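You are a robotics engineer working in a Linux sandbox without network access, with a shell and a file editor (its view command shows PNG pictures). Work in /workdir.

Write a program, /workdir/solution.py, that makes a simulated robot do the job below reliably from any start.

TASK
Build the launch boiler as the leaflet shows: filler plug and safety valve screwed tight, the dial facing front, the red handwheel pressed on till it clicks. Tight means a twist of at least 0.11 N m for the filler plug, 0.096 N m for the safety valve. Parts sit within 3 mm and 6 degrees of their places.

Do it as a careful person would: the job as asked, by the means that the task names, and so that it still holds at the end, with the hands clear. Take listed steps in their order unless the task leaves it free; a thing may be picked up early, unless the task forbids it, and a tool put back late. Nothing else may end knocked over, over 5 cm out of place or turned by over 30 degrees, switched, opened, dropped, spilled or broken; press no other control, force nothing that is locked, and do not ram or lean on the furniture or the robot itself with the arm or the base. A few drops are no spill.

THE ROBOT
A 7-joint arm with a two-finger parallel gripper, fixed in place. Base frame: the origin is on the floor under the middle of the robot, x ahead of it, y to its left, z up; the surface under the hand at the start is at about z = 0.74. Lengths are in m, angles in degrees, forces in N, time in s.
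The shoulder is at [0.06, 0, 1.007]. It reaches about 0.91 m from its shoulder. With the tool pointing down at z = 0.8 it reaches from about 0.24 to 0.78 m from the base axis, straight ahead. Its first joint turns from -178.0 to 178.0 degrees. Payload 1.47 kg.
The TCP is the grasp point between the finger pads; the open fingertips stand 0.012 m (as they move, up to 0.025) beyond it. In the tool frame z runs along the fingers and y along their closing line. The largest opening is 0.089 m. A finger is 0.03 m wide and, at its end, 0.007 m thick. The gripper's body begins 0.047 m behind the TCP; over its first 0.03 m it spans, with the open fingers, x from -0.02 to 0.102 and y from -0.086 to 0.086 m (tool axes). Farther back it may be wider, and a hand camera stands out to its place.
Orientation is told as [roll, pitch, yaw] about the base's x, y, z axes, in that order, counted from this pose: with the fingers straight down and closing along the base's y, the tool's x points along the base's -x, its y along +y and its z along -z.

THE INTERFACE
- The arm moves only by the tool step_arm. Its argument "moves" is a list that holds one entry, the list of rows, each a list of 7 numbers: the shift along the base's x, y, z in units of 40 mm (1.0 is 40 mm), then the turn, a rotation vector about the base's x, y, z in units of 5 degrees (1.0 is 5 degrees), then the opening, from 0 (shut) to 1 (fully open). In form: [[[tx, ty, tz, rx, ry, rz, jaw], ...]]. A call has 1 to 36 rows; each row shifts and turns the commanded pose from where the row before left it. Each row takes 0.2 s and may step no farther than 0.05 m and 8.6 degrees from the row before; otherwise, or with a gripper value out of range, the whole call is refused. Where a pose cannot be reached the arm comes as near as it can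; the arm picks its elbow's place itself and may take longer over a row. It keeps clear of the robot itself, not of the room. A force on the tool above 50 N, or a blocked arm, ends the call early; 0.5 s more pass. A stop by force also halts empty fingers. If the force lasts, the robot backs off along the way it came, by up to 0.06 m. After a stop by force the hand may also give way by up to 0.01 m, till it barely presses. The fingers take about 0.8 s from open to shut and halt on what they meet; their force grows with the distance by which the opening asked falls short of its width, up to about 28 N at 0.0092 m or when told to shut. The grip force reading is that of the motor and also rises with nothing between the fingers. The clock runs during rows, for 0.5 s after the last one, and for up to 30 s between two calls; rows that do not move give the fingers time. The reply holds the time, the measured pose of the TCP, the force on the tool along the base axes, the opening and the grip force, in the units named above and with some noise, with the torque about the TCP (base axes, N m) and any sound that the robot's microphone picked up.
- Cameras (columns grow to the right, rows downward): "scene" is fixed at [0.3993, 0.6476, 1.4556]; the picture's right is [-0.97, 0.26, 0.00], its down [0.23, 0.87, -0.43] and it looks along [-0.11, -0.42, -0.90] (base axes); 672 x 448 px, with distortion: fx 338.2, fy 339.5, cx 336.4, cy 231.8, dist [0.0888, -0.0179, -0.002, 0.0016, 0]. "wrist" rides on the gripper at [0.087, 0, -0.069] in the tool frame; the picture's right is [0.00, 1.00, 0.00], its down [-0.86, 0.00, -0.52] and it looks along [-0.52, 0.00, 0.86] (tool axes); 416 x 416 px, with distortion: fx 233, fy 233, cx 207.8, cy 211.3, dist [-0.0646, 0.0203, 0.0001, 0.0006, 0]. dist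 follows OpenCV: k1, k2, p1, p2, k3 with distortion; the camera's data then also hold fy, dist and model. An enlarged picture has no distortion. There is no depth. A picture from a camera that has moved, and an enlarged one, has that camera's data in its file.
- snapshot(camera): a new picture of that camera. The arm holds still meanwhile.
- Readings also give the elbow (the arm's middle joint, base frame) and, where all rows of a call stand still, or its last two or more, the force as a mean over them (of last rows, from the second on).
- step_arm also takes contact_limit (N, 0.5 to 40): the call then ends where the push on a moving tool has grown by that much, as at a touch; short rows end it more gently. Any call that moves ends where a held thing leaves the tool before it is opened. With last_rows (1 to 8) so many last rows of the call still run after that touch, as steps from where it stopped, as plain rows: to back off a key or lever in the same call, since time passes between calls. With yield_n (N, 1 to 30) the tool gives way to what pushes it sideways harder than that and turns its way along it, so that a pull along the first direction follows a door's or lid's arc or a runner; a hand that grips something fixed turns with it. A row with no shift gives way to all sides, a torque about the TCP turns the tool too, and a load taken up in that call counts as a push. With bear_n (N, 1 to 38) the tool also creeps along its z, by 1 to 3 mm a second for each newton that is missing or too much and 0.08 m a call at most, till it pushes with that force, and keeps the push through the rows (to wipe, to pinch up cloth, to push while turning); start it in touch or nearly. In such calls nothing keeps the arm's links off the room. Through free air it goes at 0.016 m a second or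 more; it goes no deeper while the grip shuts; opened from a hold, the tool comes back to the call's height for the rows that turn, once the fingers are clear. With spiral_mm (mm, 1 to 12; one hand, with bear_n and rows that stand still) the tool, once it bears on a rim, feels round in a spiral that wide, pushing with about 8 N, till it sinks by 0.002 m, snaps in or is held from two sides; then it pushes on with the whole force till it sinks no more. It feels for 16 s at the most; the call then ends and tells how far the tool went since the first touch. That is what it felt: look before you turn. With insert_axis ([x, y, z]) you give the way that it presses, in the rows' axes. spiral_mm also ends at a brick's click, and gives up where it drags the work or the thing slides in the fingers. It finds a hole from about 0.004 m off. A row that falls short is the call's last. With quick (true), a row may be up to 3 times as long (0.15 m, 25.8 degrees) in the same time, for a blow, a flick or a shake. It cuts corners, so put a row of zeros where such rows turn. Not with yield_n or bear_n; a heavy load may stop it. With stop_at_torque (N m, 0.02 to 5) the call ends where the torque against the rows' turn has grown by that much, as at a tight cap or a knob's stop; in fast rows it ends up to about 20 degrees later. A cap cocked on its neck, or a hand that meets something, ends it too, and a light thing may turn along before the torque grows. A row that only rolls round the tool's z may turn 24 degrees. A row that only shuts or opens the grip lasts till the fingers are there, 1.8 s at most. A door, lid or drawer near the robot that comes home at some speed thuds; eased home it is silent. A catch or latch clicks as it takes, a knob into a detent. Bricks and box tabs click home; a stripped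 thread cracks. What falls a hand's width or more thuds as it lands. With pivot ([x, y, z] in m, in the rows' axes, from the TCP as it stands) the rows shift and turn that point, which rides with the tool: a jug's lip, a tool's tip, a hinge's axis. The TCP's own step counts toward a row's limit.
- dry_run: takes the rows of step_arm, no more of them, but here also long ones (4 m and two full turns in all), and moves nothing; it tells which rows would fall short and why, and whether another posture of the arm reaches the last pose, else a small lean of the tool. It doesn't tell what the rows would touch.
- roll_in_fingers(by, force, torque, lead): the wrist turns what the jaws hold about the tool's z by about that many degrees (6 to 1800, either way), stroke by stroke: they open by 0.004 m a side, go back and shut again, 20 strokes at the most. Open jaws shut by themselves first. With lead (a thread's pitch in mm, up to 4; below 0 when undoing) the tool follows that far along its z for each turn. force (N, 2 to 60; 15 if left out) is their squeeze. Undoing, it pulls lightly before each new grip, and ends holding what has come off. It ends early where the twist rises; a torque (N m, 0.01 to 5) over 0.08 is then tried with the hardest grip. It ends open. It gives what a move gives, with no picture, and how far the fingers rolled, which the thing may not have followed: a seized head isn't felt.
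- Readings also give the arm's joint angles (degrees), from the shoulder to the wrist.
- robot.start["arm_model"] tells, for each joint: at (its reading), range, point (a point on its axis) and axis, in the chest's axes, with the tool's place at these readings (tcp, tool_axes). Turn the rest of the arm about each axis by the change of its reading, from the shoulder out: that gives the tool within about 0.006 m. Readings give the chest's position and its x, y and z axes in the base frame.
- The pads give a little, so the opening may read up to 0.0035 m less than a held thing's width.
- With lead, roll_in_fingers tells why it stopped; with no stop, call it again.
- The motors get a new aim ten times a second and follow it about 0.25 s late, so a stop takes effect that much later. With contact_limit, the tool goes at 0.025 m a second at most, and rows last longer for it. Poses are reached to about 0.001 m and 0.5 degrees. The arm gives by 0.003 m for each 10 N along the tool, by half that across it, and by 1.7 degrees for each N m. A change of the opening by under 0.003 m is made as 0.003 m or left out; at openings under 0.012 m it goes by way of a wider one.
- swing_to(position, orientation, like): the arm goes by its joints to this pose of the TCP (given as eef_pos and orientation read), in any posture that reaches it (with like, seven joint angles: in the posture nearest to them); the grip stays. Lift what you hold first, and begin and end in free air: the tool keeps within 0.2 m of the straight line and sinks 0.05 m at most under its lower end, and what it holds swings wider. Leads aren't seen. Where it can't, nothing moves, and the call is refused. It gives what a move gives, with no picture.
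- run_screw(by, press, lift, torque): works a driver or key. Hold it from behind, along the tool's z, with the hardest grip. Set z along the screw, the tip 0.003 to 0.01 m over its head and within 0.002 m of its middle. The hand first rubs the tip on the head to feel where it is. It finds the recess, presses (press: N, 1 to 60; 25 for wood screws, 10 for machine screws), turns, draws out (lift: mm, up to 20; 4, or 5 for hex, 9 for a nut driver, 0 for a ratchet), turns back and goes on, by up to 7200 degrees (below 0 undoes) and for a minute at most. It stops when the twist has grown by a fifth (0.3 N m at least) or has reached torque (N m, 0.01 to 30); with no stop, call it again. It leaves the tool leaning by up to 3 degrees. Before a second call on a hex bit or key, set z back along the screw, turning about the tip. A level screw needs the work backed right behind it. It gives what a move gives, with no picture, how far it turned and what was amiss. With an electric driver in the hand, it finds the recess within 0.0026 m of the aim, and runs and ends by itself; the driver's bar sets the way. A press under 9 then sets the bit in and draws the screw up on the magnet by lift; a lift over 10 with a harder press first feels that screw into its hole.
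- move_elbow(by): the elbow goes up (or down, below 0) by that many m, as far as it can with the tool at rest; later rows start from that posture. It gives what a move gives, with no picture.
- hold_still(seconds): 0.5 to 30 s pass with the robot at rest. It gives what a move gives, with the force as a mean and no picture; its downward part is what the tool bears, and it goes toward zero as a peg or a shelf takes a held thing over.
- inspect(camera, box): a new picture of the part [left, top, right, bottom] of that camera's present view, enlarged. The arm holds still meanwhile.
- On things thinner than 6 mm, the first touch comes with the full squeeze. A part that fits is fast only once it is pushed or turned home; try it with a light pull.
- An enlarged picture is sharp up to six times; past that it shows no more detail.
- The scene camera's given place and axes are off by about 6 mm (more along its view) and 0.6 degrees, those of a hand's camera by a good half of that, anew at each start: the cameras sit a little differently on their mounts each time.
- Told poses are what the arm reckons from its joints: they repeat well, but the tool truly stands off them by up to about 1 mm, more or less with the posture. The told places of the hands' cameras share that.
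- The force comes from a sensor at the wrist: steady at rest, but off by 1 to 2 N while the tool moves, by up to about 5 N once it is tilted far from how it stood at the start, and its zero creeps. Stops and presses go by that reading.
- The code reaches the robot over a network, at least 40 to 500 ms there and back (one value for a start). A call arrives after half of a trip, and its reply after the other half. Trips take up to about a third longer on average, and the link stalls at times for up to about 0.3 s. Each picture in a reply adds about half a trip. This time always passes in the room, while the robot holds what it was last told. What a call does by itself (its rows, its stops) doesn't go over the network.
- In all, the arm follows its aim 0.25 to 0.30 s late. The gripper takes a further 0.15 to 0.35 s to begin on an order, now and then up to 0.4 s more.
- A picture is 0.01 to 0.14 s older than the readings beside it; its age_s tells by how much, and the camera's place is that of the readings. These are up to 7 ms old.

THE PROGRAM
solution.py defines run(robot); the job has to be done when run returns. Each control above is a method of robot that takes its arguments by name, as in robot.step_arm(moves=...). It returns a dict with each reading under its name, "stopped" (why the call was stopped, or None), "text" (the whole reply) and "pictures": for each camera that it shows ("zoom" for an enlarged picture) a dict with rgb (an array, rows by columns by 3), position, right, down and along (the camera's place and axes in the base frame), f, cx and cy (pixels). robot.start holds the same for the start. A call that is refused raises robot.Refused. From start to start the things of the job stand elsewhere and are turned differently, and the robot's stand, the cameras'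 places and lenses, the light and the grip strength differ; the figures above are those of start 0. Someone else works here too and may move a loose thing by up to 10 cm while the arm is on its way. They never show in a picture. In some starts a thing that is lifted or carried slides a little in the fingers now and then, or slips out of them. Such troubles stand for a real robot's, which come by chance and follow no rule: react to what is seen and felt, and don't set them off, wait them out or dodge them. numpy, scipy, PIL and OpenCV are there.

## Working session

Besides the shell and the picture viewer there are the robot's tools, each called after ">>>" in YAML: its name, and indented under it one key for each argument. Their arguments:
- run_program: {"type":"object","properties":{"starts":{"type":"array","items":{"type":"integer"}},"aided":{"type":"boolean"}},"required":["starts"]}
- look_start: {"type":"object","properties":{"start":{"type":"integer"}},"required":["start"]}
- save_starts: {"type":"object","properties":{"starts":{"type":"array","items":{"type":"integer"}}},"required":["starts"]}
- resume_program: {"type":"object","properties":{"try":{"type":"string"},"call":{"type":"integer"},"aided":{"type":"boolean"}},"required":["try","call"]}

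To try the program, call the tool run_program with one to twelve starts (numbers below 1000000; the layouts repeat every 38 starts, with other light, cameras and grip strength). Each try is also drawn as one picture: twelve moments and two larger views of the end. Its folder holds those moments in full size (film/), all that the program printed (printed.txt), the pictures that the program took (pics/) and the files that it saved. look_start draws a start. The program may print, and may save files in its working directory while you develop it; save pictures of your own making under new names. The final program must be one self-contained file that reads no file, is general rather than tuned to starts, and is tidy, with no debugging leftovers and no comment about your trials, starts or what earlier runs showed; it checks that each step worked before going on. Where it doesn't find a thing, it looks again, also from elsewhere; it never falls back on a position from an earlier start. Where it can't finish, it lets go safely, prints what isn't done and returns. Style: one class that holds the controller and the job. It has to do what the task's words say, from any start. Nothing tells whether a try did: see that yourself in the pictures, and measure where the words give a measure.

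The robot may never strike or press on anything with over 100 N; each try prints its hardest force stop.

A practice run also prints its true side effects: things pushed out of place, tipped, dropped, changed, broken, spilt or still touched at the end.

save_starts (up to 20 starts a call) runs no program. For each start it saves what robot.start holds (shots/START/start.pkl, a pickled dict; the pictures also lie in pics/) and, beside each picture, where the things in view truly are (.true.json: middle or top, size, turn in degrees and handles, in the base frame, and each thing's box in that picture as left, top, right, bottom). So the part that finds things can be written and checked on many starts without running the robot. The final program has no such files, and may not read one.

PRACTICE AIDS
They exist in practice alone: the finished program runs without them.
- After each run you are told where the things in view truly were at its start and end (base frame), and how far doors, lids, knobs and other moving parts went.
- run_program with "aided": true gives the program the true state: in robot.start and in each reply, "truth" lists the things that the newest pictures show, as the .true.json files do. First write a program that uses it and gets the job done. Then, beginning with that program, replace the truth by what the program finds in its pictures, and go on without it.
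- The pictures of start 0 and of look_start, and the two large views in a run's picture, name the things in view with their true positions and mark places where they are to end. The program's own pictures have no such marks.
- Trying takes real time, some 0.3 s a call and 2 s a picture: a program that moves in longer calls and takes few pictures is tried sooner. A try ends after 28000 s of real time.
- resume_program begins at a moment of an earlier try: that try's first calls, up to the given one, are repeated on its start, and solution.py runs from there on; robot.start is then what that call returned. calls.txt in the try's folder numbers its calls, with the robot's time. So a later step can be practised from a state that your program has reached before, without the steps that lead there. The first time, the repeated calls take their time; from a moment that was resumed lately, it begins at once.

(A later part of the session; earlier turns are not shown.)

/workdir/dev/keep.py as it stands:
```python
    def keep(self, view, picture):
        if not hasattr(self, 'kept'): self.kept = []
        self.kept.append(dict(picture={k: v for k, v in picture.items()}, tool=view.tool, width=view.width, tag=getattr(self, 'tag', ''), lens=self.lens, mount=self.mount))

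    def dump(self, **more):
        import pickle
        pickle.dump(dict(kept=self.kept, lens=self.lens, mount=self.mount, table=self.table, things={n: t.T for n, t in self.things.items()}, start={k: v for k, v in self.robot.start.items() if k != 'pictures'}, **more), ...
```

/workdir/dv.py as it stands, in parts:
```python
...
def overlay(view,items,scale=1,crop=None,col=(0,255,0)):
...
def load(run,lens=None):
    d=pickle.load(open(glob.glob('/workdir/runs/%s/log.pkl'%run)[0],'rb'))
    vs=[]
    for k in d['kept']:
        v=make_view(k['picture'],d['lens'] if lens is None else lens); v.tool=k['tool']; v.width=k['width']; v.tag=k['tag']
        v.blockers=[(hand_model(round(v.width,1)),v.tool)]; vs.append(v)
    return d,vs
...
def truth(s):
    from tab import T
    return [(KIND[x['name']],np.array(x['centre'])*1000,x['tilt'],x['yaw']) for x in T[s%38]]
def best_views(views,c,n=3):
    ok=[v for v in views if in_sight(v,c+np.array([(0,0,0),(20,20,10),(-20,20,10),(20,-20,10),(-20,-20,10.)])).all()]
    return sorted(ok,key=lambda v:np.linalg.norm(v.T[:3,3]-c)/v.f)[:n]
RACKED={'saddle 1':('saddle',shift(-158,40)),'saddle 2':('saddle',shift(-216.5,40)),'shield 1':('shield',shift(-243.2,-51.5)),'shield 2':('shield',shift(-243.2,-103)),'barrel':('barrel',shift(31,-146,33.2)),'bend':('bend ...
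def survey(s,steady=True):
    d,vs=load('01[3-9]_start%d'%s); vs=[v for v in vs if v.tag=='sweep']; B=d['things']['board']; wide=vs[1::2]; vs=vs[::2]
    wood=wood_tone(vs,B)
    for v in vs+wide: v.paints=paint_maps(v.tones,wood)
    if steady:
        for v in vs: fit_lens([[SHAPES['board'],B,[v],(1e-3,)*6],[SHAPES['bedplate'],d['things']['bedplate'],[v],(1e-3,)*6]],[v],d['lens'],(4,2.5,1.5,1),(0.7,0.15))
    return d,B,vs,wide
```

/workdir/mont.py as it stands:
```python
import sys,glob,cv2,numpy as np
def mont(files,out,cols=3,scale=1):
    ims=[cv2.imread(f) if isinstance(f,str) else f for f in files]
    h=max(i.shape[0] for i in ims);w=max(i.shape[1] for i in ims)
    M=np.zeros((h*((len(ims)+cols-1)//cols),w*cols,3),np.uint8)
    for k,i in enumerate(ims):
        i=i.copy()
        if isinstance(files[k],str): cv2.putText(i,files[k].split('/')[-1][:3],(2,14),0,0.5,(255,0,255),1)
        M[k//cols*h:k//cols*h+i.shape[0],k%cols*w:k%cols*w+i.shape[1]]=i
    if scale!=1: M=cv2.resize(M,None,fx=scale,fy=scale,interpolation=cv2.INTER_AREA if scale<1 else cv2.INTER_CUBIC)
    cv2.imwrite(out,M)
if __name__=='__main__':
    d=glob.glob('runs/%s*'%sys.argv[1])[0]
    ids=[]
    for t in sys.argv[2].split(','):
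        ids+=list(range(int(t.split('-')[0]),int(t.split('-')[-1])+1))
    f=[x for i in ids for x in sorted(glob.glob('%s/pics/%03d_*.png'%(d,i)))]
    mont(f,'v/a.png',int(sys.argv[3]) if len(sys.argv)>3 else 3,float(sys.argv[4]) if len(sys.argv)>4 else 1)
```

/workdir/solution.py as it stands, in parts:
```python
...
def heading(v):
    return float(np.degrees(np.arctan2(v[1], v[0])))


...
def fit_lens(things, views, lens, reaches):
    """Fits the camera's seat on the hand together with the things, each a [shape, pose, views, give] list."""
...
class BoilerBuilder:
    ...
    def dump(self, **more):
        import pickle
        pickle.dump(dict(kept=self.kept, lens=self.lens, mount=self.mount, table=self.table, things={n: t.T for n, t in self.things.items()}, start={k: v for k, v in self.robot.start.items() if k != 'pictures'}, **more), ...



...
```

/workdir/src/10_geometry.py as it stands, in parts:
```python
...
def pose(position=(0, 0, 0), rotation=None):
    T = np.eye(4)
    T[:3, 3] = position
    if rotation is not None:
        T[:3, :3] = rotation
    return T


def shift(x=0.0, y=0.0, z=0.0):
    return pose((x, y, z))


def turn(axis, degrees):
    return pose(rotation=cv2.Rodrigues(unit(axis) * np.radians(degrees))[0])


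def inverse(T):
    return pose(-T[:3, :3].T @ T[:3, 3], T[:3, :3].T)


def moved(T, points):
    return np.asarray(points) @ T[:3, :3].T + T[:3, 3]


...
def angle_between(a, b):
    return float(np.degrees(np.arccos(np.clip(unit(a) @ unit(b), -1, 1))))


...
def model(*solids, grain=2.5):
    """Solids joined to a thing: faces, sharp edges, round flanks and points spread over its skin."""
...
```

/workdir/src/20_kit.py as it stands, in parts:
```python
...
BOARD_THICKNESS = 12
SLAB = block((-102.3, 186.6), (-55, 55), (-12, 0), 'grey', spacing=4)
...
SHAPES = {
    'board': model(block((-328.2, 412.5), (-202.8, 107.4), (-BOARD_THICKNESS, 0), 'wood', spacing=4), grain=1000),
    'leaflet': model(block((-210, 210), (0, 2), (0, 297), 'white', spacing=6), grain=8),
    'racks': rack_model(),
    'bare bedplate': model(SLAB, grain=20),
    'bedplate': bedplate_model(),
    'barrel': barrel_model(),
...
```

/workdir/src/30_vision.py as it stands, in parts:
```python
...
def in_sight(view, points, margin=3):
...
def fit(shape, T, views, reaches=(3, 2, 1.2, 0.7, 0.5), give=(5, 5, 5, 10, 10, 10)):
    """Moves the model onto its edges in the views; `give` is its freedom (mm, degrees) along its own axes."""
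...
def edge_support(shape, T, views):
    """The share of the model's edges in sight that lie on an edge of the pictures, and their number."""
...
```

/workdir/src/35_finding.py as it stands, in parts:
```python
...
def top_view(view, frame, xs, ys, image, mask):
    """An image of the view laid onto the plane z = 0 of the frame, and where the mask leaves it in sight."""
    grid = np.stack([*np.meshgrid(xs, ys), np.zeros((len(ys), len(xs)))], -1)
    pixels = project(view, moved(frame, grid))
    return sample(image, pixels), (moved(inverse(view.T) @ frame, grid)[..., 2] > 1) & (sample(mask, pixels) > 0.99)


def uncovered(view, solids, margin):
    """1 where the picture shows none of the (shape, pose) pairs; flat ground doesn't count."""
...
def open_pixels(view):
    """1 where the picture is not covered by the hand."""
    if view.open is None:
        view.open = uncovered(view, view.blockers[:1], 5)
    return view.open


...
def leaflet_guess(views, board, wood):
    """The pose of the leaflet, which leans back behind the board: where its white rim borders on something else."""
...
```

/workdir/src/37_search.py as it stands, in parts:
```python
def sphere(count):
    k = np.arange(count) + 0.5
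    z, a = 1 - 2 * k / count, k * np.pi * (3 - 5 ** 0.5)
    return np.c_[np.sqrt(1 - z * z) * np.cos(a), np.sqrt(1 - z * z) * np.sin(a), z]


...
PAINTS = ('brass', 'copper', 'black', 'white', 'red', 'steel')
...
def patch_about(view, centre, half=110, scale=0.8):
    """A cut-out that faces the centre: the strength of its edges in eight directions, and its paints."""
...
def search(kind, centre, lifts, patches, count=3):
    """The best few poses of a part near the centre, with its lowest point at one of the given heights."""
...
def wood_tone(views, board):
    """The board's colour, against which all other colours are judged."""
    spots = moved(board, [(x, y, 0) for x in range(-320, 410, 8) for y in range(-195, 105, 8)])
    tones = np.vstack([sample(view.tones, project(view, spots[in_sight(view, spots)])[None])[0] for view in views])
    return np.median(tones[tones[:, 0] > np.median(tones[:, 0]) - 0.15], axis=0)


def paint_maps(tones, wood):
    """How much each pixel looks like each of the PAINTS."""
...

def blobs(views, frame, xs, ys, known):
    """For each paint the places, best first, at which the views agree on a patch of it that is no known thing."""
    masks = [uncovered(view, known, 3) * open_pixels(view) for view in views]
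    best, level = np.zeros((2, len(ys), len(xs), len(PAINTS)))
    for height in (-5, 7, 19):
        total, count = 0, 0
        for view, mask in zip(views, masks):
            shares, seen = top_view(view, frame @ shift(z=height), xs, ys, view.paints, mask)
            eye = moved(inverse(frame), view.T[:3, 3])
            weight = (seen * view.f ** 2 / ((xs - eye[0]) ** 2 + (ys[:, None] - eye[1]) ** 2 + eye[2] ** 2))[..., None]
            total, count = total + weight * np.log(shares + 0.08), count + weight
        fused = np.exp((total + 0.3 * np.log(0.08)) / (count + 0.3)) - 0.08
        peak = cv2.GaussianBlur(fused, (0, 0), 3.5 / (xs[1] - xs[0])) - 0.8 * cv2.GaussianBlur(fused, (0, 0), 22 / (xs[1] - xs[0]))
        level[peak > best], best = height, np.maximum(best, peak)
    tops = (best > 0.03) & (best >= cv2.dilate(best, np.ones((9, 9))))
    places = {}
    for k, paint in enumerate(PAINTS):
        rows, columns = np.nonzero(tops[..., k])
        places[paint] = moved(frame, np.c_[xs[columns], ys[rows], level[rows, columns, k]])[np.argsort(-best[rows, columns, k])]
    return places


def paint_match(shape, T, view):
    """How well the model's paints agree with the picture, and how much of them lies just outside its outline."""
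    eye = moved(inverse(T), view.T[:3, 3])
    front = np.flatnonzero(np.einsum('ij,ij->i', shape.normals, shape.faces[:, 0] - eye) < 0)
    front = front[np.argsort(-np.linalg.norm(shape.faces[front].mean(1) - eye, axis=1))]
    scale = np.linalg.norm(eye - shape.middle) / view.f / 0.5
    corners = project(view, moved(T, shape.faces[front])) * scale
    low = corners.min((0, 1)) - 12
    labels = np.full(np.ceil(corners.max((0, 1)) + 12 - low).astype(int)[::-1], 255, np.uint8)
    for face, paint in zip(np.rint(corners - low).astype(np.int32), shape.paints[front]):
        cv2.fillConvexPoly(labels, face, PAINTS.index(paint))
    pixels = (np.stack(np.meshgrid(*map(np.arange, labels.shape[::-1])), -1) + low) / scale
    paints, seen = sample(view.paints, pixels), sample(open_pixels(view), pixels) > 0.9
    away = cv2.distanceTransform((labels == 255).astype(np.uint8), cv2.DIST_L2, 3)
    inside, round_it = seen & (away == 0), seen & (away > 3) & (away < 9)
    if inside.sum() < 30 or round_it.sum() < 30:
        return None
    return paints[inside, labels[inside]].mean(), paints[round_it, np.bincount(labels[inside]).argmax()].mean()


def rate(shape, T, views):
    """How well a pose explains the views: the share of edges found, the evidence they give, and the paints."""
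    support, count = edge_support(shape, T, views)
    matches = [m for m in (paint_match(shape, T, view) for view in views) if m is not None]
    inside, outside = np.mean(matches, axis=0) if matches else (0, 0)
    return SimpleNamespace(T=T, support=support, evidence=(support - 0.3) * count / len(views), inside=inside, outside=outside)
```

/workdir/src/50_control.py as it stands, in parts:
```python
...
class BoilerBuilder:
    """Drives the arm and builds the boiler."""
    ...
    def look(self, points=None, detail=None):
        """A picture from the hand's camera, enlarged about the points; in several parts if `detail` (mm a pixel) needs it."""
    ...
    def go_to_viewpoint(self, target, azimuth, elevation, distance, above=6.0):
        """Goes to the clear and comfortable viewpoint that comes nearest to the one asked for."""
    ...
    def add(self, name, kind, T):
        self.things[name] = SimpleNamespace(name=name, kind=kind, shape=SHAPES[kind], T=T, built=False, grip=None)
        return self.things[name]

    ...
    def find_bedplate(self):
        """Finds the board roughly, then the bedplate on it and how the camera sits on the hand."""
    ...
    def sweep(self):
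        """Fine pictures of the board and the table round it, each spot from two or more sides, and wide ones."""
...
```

View /workdir/start0/pics/000_scene.png

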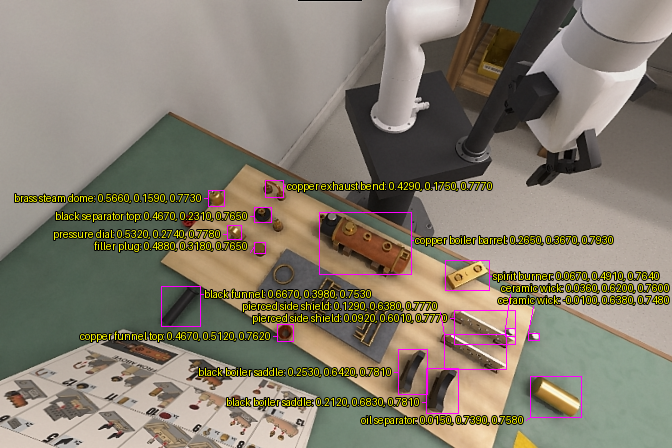

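```bash
cd /workdir; python - <<'E'
s=open('src/37_search.py').read()
a=s.index('def blobs('); b=s.index('def paint_match(')
s=s[:a]+'''def paint_layers(views, frame, xs, ys, known):
    """At a few heights over the frame, how well the views agree on each paint, leaving out known things."""
    masks = [uncovered(view, known, 3) * open_pixels(view) for view in views]
    layers = {}
    for height in (-5, 7, 19):
        total, count = 0, 0
        for view, mask in zip(views, masks):
            shares, seen = top_view(view, frame @ shift(z=height), xs, ys, view.paints, mask)
            eye = moved(inverse(frame), view.T[:3, 3])
            weight = (seen * view.f ** 2 / ((xs - eye[0]) ** 2 + (ys[:, None] - eye[1]) ** 2 + eye[2] ** 2))[..., None]
            total, count = total + weight * np.log(shares + 0.08), count + weight
        layers[height] = np.exp((total + 0.3 * np.log(0.08)) / (count + 0.3)) - 0.08
    return layers


def blobs(layers, xs, ys, kind):
    """The places, best first, at which a patch of the part's paint and size stands out."""
    size = max(3.5, SHAPES[kind].reach / 4) / (xs[1] - xs[0])
    planes = [layer[..., PAINTS.index(KINDS[kind].paint)] for layer in layers.values()]
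    peaks = np.array([cv2.GaussianBlur(p, (0, 0), size) - 0.8 * cv2.GaussianBlur(p, (0, 0), 2 * size + 7) for p in planes])
    best = peaks.max(0)
    rows, columns = np.nonzero((best > 0.02) & (best >= cv2.dilate(best, np.ones((9, 9)))))
    return np.c_[xs[columns], ys[rows], np.array(list(layers))[peaks.argmax(0)[rows, columns]]][np.argsort(-best[rows, columns])]


'''+s[b:]
a=s.index('def rate(')
s=s[:a]+'''def rate(kind, T, views):
    """How well a pose explains the views: the share of edges found, the paints, and the worth of it all."""
    shape = SHAPES[kind]
    support, count = edge_support(shape, T, views)
    matches = [m for m in (paint_match(shape, T, view) for view in views) if m is not None]
    inside, outside = np.mean(matches, axis=0) if matches else (0, 0)
    worth = max(0, support - 0.3) * count / len(views) * (inside - outside + 0.1)
    return SimpleNamespace(kind=kind, T=T, views=views, support=support, inside=inside, outside=outside, worth=worth)


def best_views(views, centre, count=3):
    corners = centre + np.array([(0, 0, 0), (20, 20, 10), (-20, 20, 10), (20, -20, 10), (-20, -20, 10)])
    clear = [view for view in views if in_sight(view, corners).sum() >= 4]
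    return sorted(clear, key=lambda view: np.linalg.norm(view.T[:3, 3] - centre) / view.f)[:count]


def about_middle(kind, T, step):
    middle = SHAPES[kind].middle
    return T @ pose(middle) @ step @ pose(-middle)


def polished(kind, T, views, reaches=(3, 2, 1.2, 0.7)):
    """The best of the fits that start from the pose, from its mirror poses and from poses a little off."""
    shape = SHAPES[kind]
    along = np.eye(3)[(shape.high - shape.low).argmax()] * shape.reach / 7
    steps = [np.eye(4), turn(X, 180), pose(along), pose(-along)]
    steps += [turn(Z, a) for a in {'valve': (15, 30, 45), 'wheel': (15, 30, 45), 'dial': (180,)}.get(kind, ())]
    fits = [rate(kind, fit(shape, about_middle(kind, T, step), views, (4, *reaches), (8, 8, 8, 15, 15, 15)), views) for step in steps]
    return max(fits, key=lambda one: one.worth)


def sightings(kind, places, views, ground):
    """Rated poses of a part near the places, best first."""
    rough = []
    for place in places:
        own = best_views(views, place)
        if len(own) > 1:
            patches = [patch_about(view, place) for view in own]
            rough += [(score, T, own) for score, T in search(kind, place, ground + np.array([0, 4, 8, 12]), patches)]
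    rough.sort(key=lambda one: -one[0])
    rated = [rate(kind, fit(SHAPES[kind], T, own, (5, 3, 2, 1.2, 0.7), (6, 6, 6, 12, 12, 12)), own) for _, T, own in rough[:12]]
    return sorted(rated, key=lambda one: -one.worth)


def overlap(shape, T, other, other_T):
    """The share of a shape's skin that lies in another's bounds."""
    p = moved(inverse(other_T) @ T, shape.skin)
    return ((p > other.low) & (p < other.high)).all(1).mean()


def find_parts(kinds, views, board, xs, ys, known):
    """Finds as many of the parts as the views show, the most telling ones first."""
    kinds, found = list(kinds), []
    for least in (0.5, 0.42):
        solids = known + [(SHAPES[one.kind], one.T) for one in found]
        layers = paint_layers(views, board, xs, ys, solids)
        candidates = [one for kind in set(kinds) for one in sightings(
            kind, moved(board, blobs(layers, xs, ys, kind)[:KINDS[kind].rivals]), views, board[2, 3] - BOARD_THICKNESS)]
        for one in sorted(candidates, key=lambda one: -one.worth):
            shape = SHAPES[one.kind]
            if one.kind in kinds and one.inside > one.outside + 0.1 and not any(
                    max(overlap(shape, one.T, SHAPES[other.kind], other.T), overlap(SHAPES[other.kind], other.T, shape, one.T)) > 0.25
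                    for other in found):
                one = max(one, polished(one.kind, one.T, one.views), key=lambda one: one.worth)
                if one.support > least:
                    found.append(one)
                    kinds.remove(one.kind)
                    for view in views:
                        view.blockers.append((shape, one.T))
        if not kinds:
            break
    return found
'''
open('src/37_search.py','w').write(s)
k=open('src/20_kit.py').read()
k=k.replace("    'bare bedplate': model(SLAB, grain=20),\n","")
k+='''

def traits(paint, rivals):
    return SimpleNamespace(paint=paint, rivals=rivals)


KINDS = {
    'burner': traits('brass', 6), 'wick': traits('white', 8), 'saddle': traits('black', 5), 'shield': traits('steel', 5),
    'barrel': traits('copper', 3), 'valve': traits('brass', 18), 'plug': traits('brass', 16), 'dome': traits('brass', 12),
    'dial': traits('brass', 14), 'wheel': traits('red', 2), 'separator': traits('brass', 7), 'separator top': traits('black', 6),
    'bend': traits('copper', 6), 'funnel': traits('black', 6), 'funnel top': traits('copper', 5),
}
'''
open('src/20_kit.py','w').write(k)
d=open('dv.py').read()
a=d.index('def best_views'); b=d.index('RACKED=')
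open('dv.py','w').write(d[:a]+d[b:])
E
cat > t5.py <<'E'
from dv import *
LOOSE=['burner','separator','dome','dial','plug','valve','funnel','separator top','funnel top','wheel','wick','wick']
for s in [int(a) for a in sys.argv[1:]]:
    t=time.time()
    d,B,vs,wide=survey(s)
    L=leaflet_guess(wide,B,wood_tone(vs,B)); L=fit(SHAPES['leaflet'],L,wide,(8,5,3,2),(8,5,5,1,.3,2))
    known=[(SHAPES[k],B@T) for k,T in RACKED.values()]+[(SHAPES['bedplate'],d['things']['bedplate']),(SHAPES['leaflet'],L)]
    for v in vs: v.blockers+=known[:5]+known[-1:]
    xs,ys=np.arange(-440,500,2.0),np.arange(-242,215,2.0)
    F=find_parts(LOOSE,vs,B,xs,ys,known); tr=truth(s); out=[]
    for r in F:
        e=min([(np.linalg.norm(moved(r.T,SHAPES[r.kind].middle)-c),angle_between(r.T[:3,2],Z)-tilt) for k,c,tilt,_ in tr if k==r.kind] or [(-1,0)])
        if e[0]>4.5 or abs(e[1])>8 or r.support<0.55 or r.kind=='valve': out.append('%s s%.2f i%.2f o%.2f e%.0f/%.0f'%(r.kind,r.support,r.inside,r.outside,*e))
    print(s,'t%.0f'%(time.time()-t),'missing',[k for k in set(LOOSE) if LOOSE.count(k)>[r.kind for r in F].count(k)],' | '.join(out),flush=True)
    pickle.dump(dict(F=[(r.kind,r.T) for r in F],L=L,B=B),open('det_%d.pkl'%s,'wb'))
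E
export OMP_NUM_THREADS=1; (python t5.py 0 2 3 4 5 7 & python t5.py 10 17 20 27 32 35; wait) | sort -n
```

```text
0 t26 missing ['wheel'] valve s0.70 i0.78 o0.04 e-1/0 | wick s0.92 i0.64 o0.06 e2/178 | wick s0.82 i0.62 o0.05 e2/180
2 t23 missing ['wheel'] valve s0.69 i0.77 o0.04 e-1/0 | wick s0.83 i0.75 o0.03 e1/174
3 t23 missing [] valve s0.65 i0.78 o0.04 e-1/0 | wick s0.95 i0.58 o0.09 e3/179 | wick s0.80 i0.62 o0.03 e3/177 | wheel s0.43 i0.94 o0.05 e-1/0
4 t22 missing [] valve s0.64 i0.90 o0.05 e-1/0 | wick s0.88 i0.53 o0.01 e1/179 | wick s0.84 i0.58 o0.05 e1/180 | wheel s0.42 i0.95 o0.02 e-1/0
5 t24 missing [] separator s0.68 i0.90 o0.21 e2/179 | funnel top s0.54 i0.66 o0.01 e0/-6 | valve s0.66 i0.76 o0.02 e-1/0 | wick s0.85 i0.67 o0.05 e1/175 | wick s0.76 i0.67 o0.19 e1/178 | wheel s0.42 i0.96 o0.02 e-1/0
7 t23 missing [] valve s0.71 i0.77 o0.03 e-1/0 | wick s0.93 i0.50 o0.01 e3/178 | wick s0.92 i0.47 o0.01 e1/179 | wheel s0.44 i0.92 o0.11 e-1/0
10 t24 missing [] separator s0.63 i0.93 o0.24 e3/179 | valve s0.67 i0.77 o0.03 e-1/0 | wick s0.86 i0.51 o0.01 e1/176 | wheel s0.44 i0.94 o0.02 e-1/0
17 t23 missing [] valve s0.75 i0.78 o0.04 e-1/0 | wick s0.83 i0.53 o0.06 e2/177 | wheel s0.48 i0.95 o0.02 e-1/0 | dial s0.60 i0.78 o0.21 e7/4
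20 t22 missing [] valve s0.76 i0.81 o0.04 e-1/0 | wick s0.88 i0.71 o0.03 e1/179 | wheel s0.50 i0.95 o0.04 e-1/0
27 t25 missing [] valve s0.74 i0.78 o0.04 e-1/0 | wick s0.92 i0.75 o0.03 e1/179 | wheel s0.44 i0.95 o0.06 e-1/0
32 t26 missing [] valve s0.65 i0.85 o0.03 e-1/0 | wick s0.91 i0.61 o0.03 e1/179 | wick s0.73 i0.70 o0.02 e0/13 | wheel s0.44 i0.92 o0.11 e-1/0
35 t25 missing ['wheel'] valve s0.62 i0.60 o0.02 e-1/0 | wick s0.87 i0.70 o0.01 e1/178 | wick s0.62 i0.78 o0.04 e4/-73
```

```bash
cd /workdir; cat >> src/50_control.py <<'E'

    def prepare(self, views):
        """Gives the views their paints, and the things that may stand in their way."""
        for view in views:
            view.paints = paint_maps(view.tones, self.wood)
            view.blockers += [(thing.shape, thing.T) for thing in self.things.values()
                              if thing.T is not None and thing.kind not in ('board', 'bedplate', 'racks')]
        return views

    def survey(self):
        """Looks the table over and finds the leaflet and the parts."""
        board = self.things['board'].T
        views, wide_views = self.sweep()
        self.wood = wood_tone(views, board)
        for view in views:
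            fit_lens([[thing.shape, thing.T, [view], (1e-3,) * 6] for thing in self.things.values()],
                     [view], self.lens, (4, 2.5, 1.5, 1), (0.7, 0.15))
        leaflet = leaflet_guess(wide_views, board, self.wood)
        self.add('leaflet', 'leaflet', fit(SHAPES['leaflet'], leaflet, wide_views, (8, 5, 3, 2), (8, 5, 5, 1, 0.3, 2)))
        self.add('racks', 'racks', board)
        for name, (kind, T) in RACKED.items():
            self.add(name, kind, board @ T)
        known = [(thing.shape, thing.T) for thing in self.things.values() if thing.kind not in ('board', 'racks')]
        found = find_parts([kind for kind in LOOSE], self.prepare(views), board,
                           np.arange(-440, 500, 2.0), np.arange(-242, 215, 2.0), known)
        for one in found:
            self.add(one.kind + (' 2' if one.kind + ' 1' in self.things else ' 1') * (one.kind == 'wick'), one.kind, one.T)
        self.clutter = np.zeros((0, 3))
E
cat >> src/20_kit.py <<'E'
LOOSE = ['burner', 'separator', 'dome', 'dial', 'plug', 'valve', 'funnel', 'separator top', 'funnel top', 'wheel', 'wick', 'wick']
RACKED = {'saddle 1': ('saddle', shift(-158, 40)), 'saddle 2': ('saddle', shift(-216.5, 40)),
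          'shield 1': ('shield', shift(-243.2, -51.5)), 'shield 2': ('shield', shift(-243.2, -103)),
          'barrel': ('barrel', shift(31, -146, 33.2)), 'bend': ('bend', shift(297.3, -167, 2))}
E
sed -i 's/for least in (0.5, 0.42)/for least in (0.5, 0.3)/' src/37_search.py
cat > dev/run_close.py <<'E'


def run(robot):
    b = BoilerBuilder(robot)
    try:
        b.tag = 'cal'; b.find_bedplate()
        b.tag = 'sweep'; b.survey()
        for name in ('wheel', 'wick 1', 'wick 2', 'dial'):
            t = b.things.get(name)
            if t is None: continue
            c = moved(t.T, t.shape.middle); b.tag = name
            for az, el in ((60, 85), (-60, 45), (60, 35)):
                try: b.go_to_viewpoint(c, heading(c) + az, el, 160)
                except Setback as e: print(name, e); continue
                b.look(c + sphere(30) * (t.shape.reach + 4))
    finally:
        b.dump()
E
cat src/*.py dev/keep.py dev/run_close.py > solution.py
```

```text
(no output)
```

>>> run_program:
  starts: [1,6,27,35,9,13]

```text
start 1: the program ran to its end; ended at 281 s after 114 calls; force stops 0; side effects: none; picture: runs/014_start1/film.png
truly, at the start (base frame, m): spirit burner middle [0.291, 0.315, 0.764], turned -166.0 degrees; ceramic wick middle [0.399, 0.124, 0.76], turned -135.0 degrees; black boiler saddle middle [0.533, 0.175, 0.781], turned -90.0 degrees; pierced side shield middle [0.39, 0.26, 0.777], turned -90.0 degrees; ceramic wick middle [0.276, 0.239, 0.746], turned 91.0 degrees; black boiler saddle middle [0.533, 0.233, 0.781], turned -90.0 degrees; pierced side shield middle [0.442, 0.26, 0.777], turned -90.0 degrees; copper boiler barrel middle [0.347, -0.027, 0.793], turned -90.0 degrees; brass steam dome middle [0.388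, -0.352, 0.773], turned 54.0 degrees; pressure dial middle [0.47, -0.283, 0.778], turned -90.0 degrees; black funnel middle [0.587, -0.209, 0.792], turned 37.0 degrees; copper funnel top middle [0.581, -0.148, 0.762], turned -84.0 degrees; oil separator middle [0.327, 0.138, 0.783], turned 126.0 degrees; black separator top middle [0.586, -0.058, 0.765], turned -59.0 degrees; copper exhaust bend middle [0.327, -0.28, 0.777], turned -90.0 degrees; filler plug middle [0.47, -0.22, 0.765], turned -90.0 degrees
truly, at the end (base frame, m): spirit burner middle [0.291, 0.315, 0.764], turned -166.0 degrees; black boiler saddle middle [0.533, 0.175, 0.781], turned -90.0 degrees; pierced side shield middle [0.39, 0.26, 0.777], turned -90.0 degrees; ceramic wick middle [0.276, 0.239, 0.746], turned 91.0 degrees; black boiler saddle middle [0.533, 0.233, 0.781], turned -90.0 degrees; copper boiler barrel middle [0.347, -0.027, 0.793], turned -90.0 degrees; brass steam dome middle [0.388, -0.352, 0.773], turned 54.0 degrees; pressure dial middle [0.47, -0.283, 0.778], turned -90.0 degrees; black funnel middle [0.587, -0.209, 0.792], turned 37.0 degrees; copper funnel top middle [0.581, -0.148, 0.762], turned -84.0 degrees; oil separator middle [0.327, 0.138, 0.783], turned 126.0 degrees; black separator top middle [0.586, -0.058, 0.765], turned -59.0 degrees; copper exhaust bend middle [0.327, -0.28, 0.777], turned -90.0 degrees; filler plug middle [0.47, -0.22, 0.765], turned -90.0 degrees; safety valve middle [0.38, -0.208, 0.76], turned -32.0 degrees; red handwheel middle [0.47, -0.347, 0.757], turned -90.0 degrees
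lens [-2.3 -0.5  7.8] [ 0.15 -0.32  0.  ] [492.5  16.8 764.1] [0.74 0.79 0.73]

start 6: the program ran to its end; ended at 225 s after 106 calls; force stops 0; side effects: none; picture: runs/014_start6/film.png
truly, at the start (base frame, m): spirit burner middle [0.217, 0.38, 0.764], turned -151.0 degrees; ceramic wick middle [0.234, 0.326, 0.76], turned -92.0 degrees; black boiler saddle middle [0.324, 0.501, 0.781], turned -45.0 degrees; pierced side shield middle [0.163, 0.46, 0.777], turned -45.0 degrees; ceramic wick middle [0.126, 0.335, 0.746], turned -42.0 degrees; black boiler saddle middle [0.283, 0.542, 0.781], turned -45.0 degrees; pierced side shield middle [0.199, 0.496, 0.777], turned -45.0 degrees; copper boiler barrel middle [0.335, 0.226, 0.793], turned -45.0 degrees; brass steam dome middle [0.658, -0.036, 0.755], turned -130.0 degrees; pressure dial middle [0.603, 0.132, 0.778], turned -45.0 degrees; black funnel middle [0.671, 0.233, 0.792], turned 47.0 degrees; copper funnel top middle [0.614, 0.199, 0.762], turned 0.0 degrees; oil separator middle [0.206, 0.597, 0.783], turned -14.0 degrees; black separator top middle [0.556, 0.08, 0.765], turned -45.0 degrees; copper exhaust bend middle [0.5, 0.033, 0.777], turned -45.0 degrees; filler plug middle [0.559, 0.177, 0.765], turned -45.0 degrees
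truly, at the end (base frame, m): spirit burner middle [0.217, 0.38, 0.764], turned -151.0 degrees; ceramic wick middle [0.234, 0.326, 0.76], turned -92.0 degrees; black boiler saddle middle [0.324, 0.501, 0.781], turned -45.0 degrees; pierced side shield middle [0.163, 0.46, 0.777], turned -45.0 degrees; ceramic wick middle [0.126, 0.335, 0.746], turned -42.0 degrees; black boiler saddle middle [0.283, 0.542, 0.781], turned -45.0 degrees; pierced side shield middle [0.199, 0.496, 0.777], turned -45.0 degrees; copper boiler barrel middle [0.335, 0.226, 0.793], turned -45.0 degrees; pressure dial middle [0.603, 0.132, 0.778], turned -45.0 degrees; black funnel middle [0.671, 0.233, 0.792], turned 47.0 degrees; copper funnel top middle [0.614, 0.199, 0.762], turned 0.0 degrees; oil separator middle [0.206, 0.597, 0.783], turned -14.0 degrees; black separator top middle [0.556, 0.08, 0.765], turned -45.0 degrees; copper exhaust bend middle [0.5, 0.033, 0.777], turned -45.0 degrees; filler plug middle [0.559, 0.177, 0.765], turned -45.0 degrees; safety valve middle [0.509, 0.127, 0.77], turned -45.0 degrees
lens [ 0.6  6.9 -0.9] [ 0.03  0.14 -0.23] [407.1 361.2 764.5] [0.76 0.82 0.67]

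start 27: the program ran to its end; ended at 226 s after 104 calls; force stops 0; side effects: none; picture: runs/014_start27/film.png
truly, at the start (base frame, m): spirit burner middle [0.213, 0.503, 0.764], turned 61.0 degrees; ceramic wick middle [0.137, 0.441, 0.748], turned 80.0 degrees; black boiler saddle middle [0.324, 0.642, 0.781], turned -45.0 degrees; pierced side shield middle [0.163, 0.601, 0.777], turned -45.0 degrees; ceramic wick middle [0.299, 0.578, 0.76], turned 180.0 degrees; black boiler saddle middle [0.283, 0.683, 0.781], turned -45.0 degrees; pierced side shield middle [0.199, 0.638, 0.777], turned -45.0 degrees; copper boiler barrel middle [0.335, 0.367, 0.793], turned -45.0 degrees; brass steam dome middle [0.608, 0.188, 0.773], turned 134.0 degrees; pressure dial middle [0.603, 0.274, 0.778], turned -45.0 degrees; black funnel middle [0.455, 0.602, 0.792], turned -36.0 degrees; copper funnel top middle [0.679, 0.379, 0.762], turned 84.0 degrees; oil separator middle [0.027, 0.674, 0.758], turned 48.0 degrees; black separator top middle [0.539, 0.216, 0.765], turned 45.0 degrees; copper exhaust bend middle [0.5, 0.175, 0.777], turned -45.0 degrees; filler plug middle [0.526, 0.3, 0.763], turned 120.0 degrees
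truly, at the end (base frame, m): spirit burner middle [0.213, 0.503, 0.764], turned 61.0 degrees; ceramic wick middle [0.137, 0.441, 0.748], turned 80.0 degrees; black boiler saddle middle [0.324, 0.642, 0.781], turned -45.0 degrees; pierced side shield middle [0.163, 0.601, 0.777], turned -45.0 degrees; ceramic wick middle [0.299, 0.578, 0.76], turned 180.0 degrees; black boiler saddle middle [0.283, 0.683, 0.781], turned -45.0 degrees; pierced side shield middle [0.199, 0.638, 0.777], turned -45.0 degrees; copper boiler barrel middle [0.335, 0.367, 0.793], turned -45.0 degrees; brass steam dome middle [0.608, 0.188, 0.773], turned 134.0 degrees; pressure dial middle [0.603, 0.274, 0.778], turned -45.0 degrees; black funnel middle [0.455, 0.602, 0.792], turned -36.0 degrees; copper funnel top middle [0.679, 0.379, 0.762], turned 84.0 degrees; oil separator middle [0.027, 0.674, 0.758], turned 48.0 degrees; black separator top middle [0.539, 0.216, 0.765], turned 45.0 degrees; copper exhaust bend middle [0.5, 0.175, 0.777], turned -45.0 degrees; filler plug middle [0.526, 0.3, 0.763], turned 120.0 degrees
lens [0.7 0.4 3. ] [0.12 0.22 0.2 ] [408.  502.2 763.5] [0.75 0.69 0.46]

start 35: the program ran to its end; ended at 234 s after 105 calls; force stops 0; side effects: none; picture: runs/014_start35/film.png
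truly, at the start (base frame, m): spirit burner middle [0.117, 0.445, 0.764], turned -105.0 degrees; ceramic wick middle [0.14, 0.509, 0.746], turned 47.0 degrees; black boiler saddle middle [0.395, 0.501, 0.781], turned -45.0 degrees; pierced side shield middle [0.233, 0.46, 0.777], turned -45.0 degrees; ceramic wick middle [0.383, 0.443, 0.76], turned 166.0 degrees; black boiler saddle middle [0.354, 0.542, 0.781], turned -45.0 degrees; pierced side shield middle [0.27, 0.496, 0.777], turned -45.0 degrees; copper boiler barrel middle [0.406, 0.226, 0.793], turned -45.0 degrees; brass steam dome middle [0.692, 0.008, 0.773], turned -92.0 degrees; pressure dial middle [0.674, 0.132, 0.778], turned -45.0 degrees; black funnel middle [0.762, 0.306, 0.753], turned 132.0 degrees; copper funnel top middle [0.614, 0.087, 0.762], turned 82.0 degrees; oil separator middle [0.411, 0.663, 0.758], turned 133.0 degrees; black separator top middle [0.519, 0.096, 0.765], turned 159.0 degrees; copper exhaust bend middle [0.571, 0.033, 0.777], turned -45.0 degrees; filler plug middle [0.629, 0.177, 0.765], turned -45.0 degrees
truly, at the end (base frame, m): spirit burner middle [0.117, 0.445, 0.764], turned -105.0 degrees; ceramic wick middle [0.14, 0.509, 0.746], turned 47.0 degrees; black boiler saddle middle [0.395, 0.501, 0.781], turned -45.0 degrees; pierced side shield middle [0.233, 0.46, 0.777], turned -45.0 degrees; ceramic wick middle [0.383, 0.443, 0.76], turned 166.0 degrees; black boiler saddle middle [0.354, 0.542, 0.781], turned -45.0 degrees; pierced side shield middle [0.27, 0.496, 0.777], turned -45.0 degrees; copper boiler barrel middle [0.406, 0.226, 0.793], turned -45.0 degrees; brass steam dome middle [0.692, 0.008, 0.773], turned -92.0 degrees; pressure dial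 middle [0.674, 0.132, 0.778], turned -45.0 degrees; black funnel middle [0.762, 0.306, 0.753], turned 132.0 degrees; copper funnel top middle [0.614, 0.087, 0.762], turned 82.0 degrees; oil separator middle [0.411, 0.663, 0.758], turned 133.0 degrees; black separator top middle [0.519, 0.096, 0.765], turned 159.0 degrees; copper exhaust bend middle [0.571, 0.033, 0.777], turned -45.0 degrees; filler plug middle [0.629, 0.177, 0.765], turned -45.0 degrees
lens [ 0.5  0.2 -1.8] [0.08 0.14 0.04] [477.8 359.9 764.1] [0.74 0.81 0.64]

start 9: the program ran to its end; ended at 257 s after 107 calls; force stops 0; side effects: none; picture: runs/014_start9/film.png
truly, at the start (base frame, m): spirit burner middle [0.119, 0.525, 0.764], turned -1.0 degrees; ceramic wick middle [0.352, 0.443, 0.76], turned -155.0 degrees; black boiler saddle middle [0.359, 0.607, 0.781], turned -45.0 degrees; pierced side shield middle [0.198, 0.566, 0.777], turned -45.0 degrees; ceramic wick middle [0.295, 0.532, 0.76], turned 180.0 degrees; black boiler saddle middle [0.318, 0.648, 0.781], turned -45.0 degrees; pierced side shield middle [0.235, 0.602, 0.777], turned -45.0 degrees; copper boiler barrel middle [0.371, 0.332, 0.793], turned -45.0 degrees; brass steam dome middle [0.632, 0.185, 0.773], turned -29.0 degrees; pressure dial middle [0.639, 0.238, 0.778], turned -45.0 degrees; black funnel middle [0.515, 0.602, 0.759], turned -39.0 degrees; copper funnel top middle [0.515, 0.257, 0.762], turned 135.0 degrees; oil separator middle [0.264, 0.497, 0.783], turned -19.0 degrees; black separator top middle [0.673, 0.386, 0.765], turned -178.0 degrees; copper exhaust bend middle [0.535, 0.139, 0.777], turned -45.0 degrees; filler plug middle [0.594, 0.283, 0.765], turned -45.0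 degrees
truly, at the end (base frame, m): spirit burner middle [0.119, 0.525, 0.764], turned -1.0 degrees; ceramic wick middle [0.352, 0.443, 0.76], turned -155.0 degrees; black boiler saddle middle [0.359, 0.607, 0.781], turned -45.0 degrees; pierced side shield middle [0.198, 0.566, 0.777], turned -45.0 degrees; ceramic wick middle [0.295, 0.532, 0.76], turned 180.0 degrees; black boiler saddle middle [0.318, 0.648, 0.781], turned -45.0 degrees; pierced side shield middle [0.235, 0.602, 0.777], turned -45.0 degrees; copper boiler barrel middle [0.371, 0.332, 0.793], turned -45.0 degrees; brass steam dome middle [0.632, 0.185, 0.773], turned -29.0 degrees; pressure dial middle [0.639, 0.238, 0.778], turned -45.0 degrees; black funnel middle [0.515, 0.602, 0.759], turned -39.0 degrees; copper funnel top middle [0.515, 0.257, 0.762], turned 135.0 degrees; oil separator middle [0.264, 0.497, 0.783], turned -19.0 degrees; black separator top middle [0.673, 0.386, 0.765], turned -178.0 degrees; copper exhaust bend middle [0.535, 0.139, 0.777], turned -45.0 degrees; filler plug middle [0.594, 0.283, 0.765], turned -45.0 degrees
lens [-0.3  3.2 -4.9] [ 0.28 -0.45  0.16] [443.  466.2 764.2] [0.69 0.83 0.65]

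start 13: the program did not end by itself; ended at 91 s after 74 calls; force stops 0; side effects: none; picture: runs/014_start13/film.png
truly, at the start (base frame, m): spirit burner middle [0.319, 0.265, 0.764], turned -4.0 degrees; ceramic wick middle [0.301, 0.15, 0.76], turned -35.0 degrees; black boiler saddle middle [0.533, 0.125, 0.781], turned -90.0 degrees; pierced side shield middle [0.39, 0.21, 0.777], turned -90.0 degrees; ceramic wick middle [0.348, 0.304, 0.748], turned 176.0 degrees; black boiler saddle middle [0.533, 0.183, 0.781], turned -90.0 degrees; pierced side shield middle [0.442, 0.21, 0.777], turned -90.0 degrees; copper boiler barrel middle [0.347, -0.077, 0.793], turned -90.0 degrees; brass steam dome middle [0.462, -0.495, 0.755], turned -168.0 degrees; pressure dial middle [0.47, -0.333, 0.778], turned -90.0 degrees; black funnel middle [0.398, -0.219, 0.792], turned 109.0 degrees; copper funnel top middle [0.274, -0.323, 0.752], turned -85.0 degrees; oil separator middle [0.378, 0.098, 0.783], turned -146.0 degrees; black separator top middle [0.586, -0.33, 0.765], turned 162.0 degrees; copper exhaust bend middle [0.327, -0.33, 0.777], turned -90.0 degrees; filler plug middle [0.47, -0.27, 0.765], turned -90.0 degrees
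truly, at the end (base frame, m): spirit burner middle [0.319, 0.265, 0.764], turned -4.0 degrees; ceramic wick middle [0.301, 0.15, 0.76], turned -35.0 degrees; black boiler saddle middle [0.533, 0.125, 0.781], turned -90.0 degrees; pierced side shield middle [0.39, 0.21, 0.777], turned -90.0 degrees; ceramic wick middle [0.348, 0.304, 0.748], turned 176.0 degrees; black boiler saddle middle [0.533, 0.183, 0.781], turned -90.0 degrees; pierced side shield middle [0.442, 0.21, 0.777], turned -90.0 degrees; copper boiler barrel middle [0.347, -0.077, 0.793], turned -90.0 degrees; brass steam dome middle [0.462, -0.495, 0.755], turned -168.0 degrees; pressure dial middle [0.47, -0.333, 0.778], turned -90.0 degrees; black funnel middle [0.398, -0.219, 0.792], turned 109.0 degrees; copper funnel top middle [0.274, -0.323, 0.752], turned -85.0 degrees; oil separator middle [0.378, 0.098, 0.783], turned -146.0 degrees; black separator top middle [0.586, -0.33, 0.765], turned 162.0 degrees; copper exhaust bend middle [0.327, -0.33, 0.777], turned -90.0 degrees; filler plug middle [0.47, -0.27, 0.765], turned -90.0 degrees
lens [1.9 0.8 2.5] [-0.16 -0.19 -0.18] [492.2 -32.5 764.7] [0.68 0.8  0.63]
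```

```bash
cd /workdir; tail -n 12 runs/014_start13/printed.txt; ls runs/014_start13; tail -n 3 runs/014_start13/calls.txt | cut -c1-300
cat > t8.py <<'E'
from dv import *
for nm,out in (('wheel','a'),('wick','b')):
  ims=[]
  for s in (1,6,27,35,9):
    d,vs=load('014_start%d'%s)
    for v in vs:
        if v.tag.startswith(nm):
            T=d['things'][v.tag]; c=moved(T,SHAPES[nm].middle)
            ims.append(overlay(v,[],crop=(c,21 if nm=='wheel' else 13,270 if nm=='wheel' else 230)))
  mont(ims,'v/%s.png'%out,5 if nm=='wheel' else 6)
E
python t8.py
```

```text
lens [1.9 0.8 2.5] [-0.16 -0.19 -0.18] [492.2 -32.5 764.7] [0.68 0.8  0.63]
calls.txt
film
film.png
pics
printed.txt
solution.py
72 89.5 s inspect
73 89.9 s inspect
74 90.4 s inspect
```

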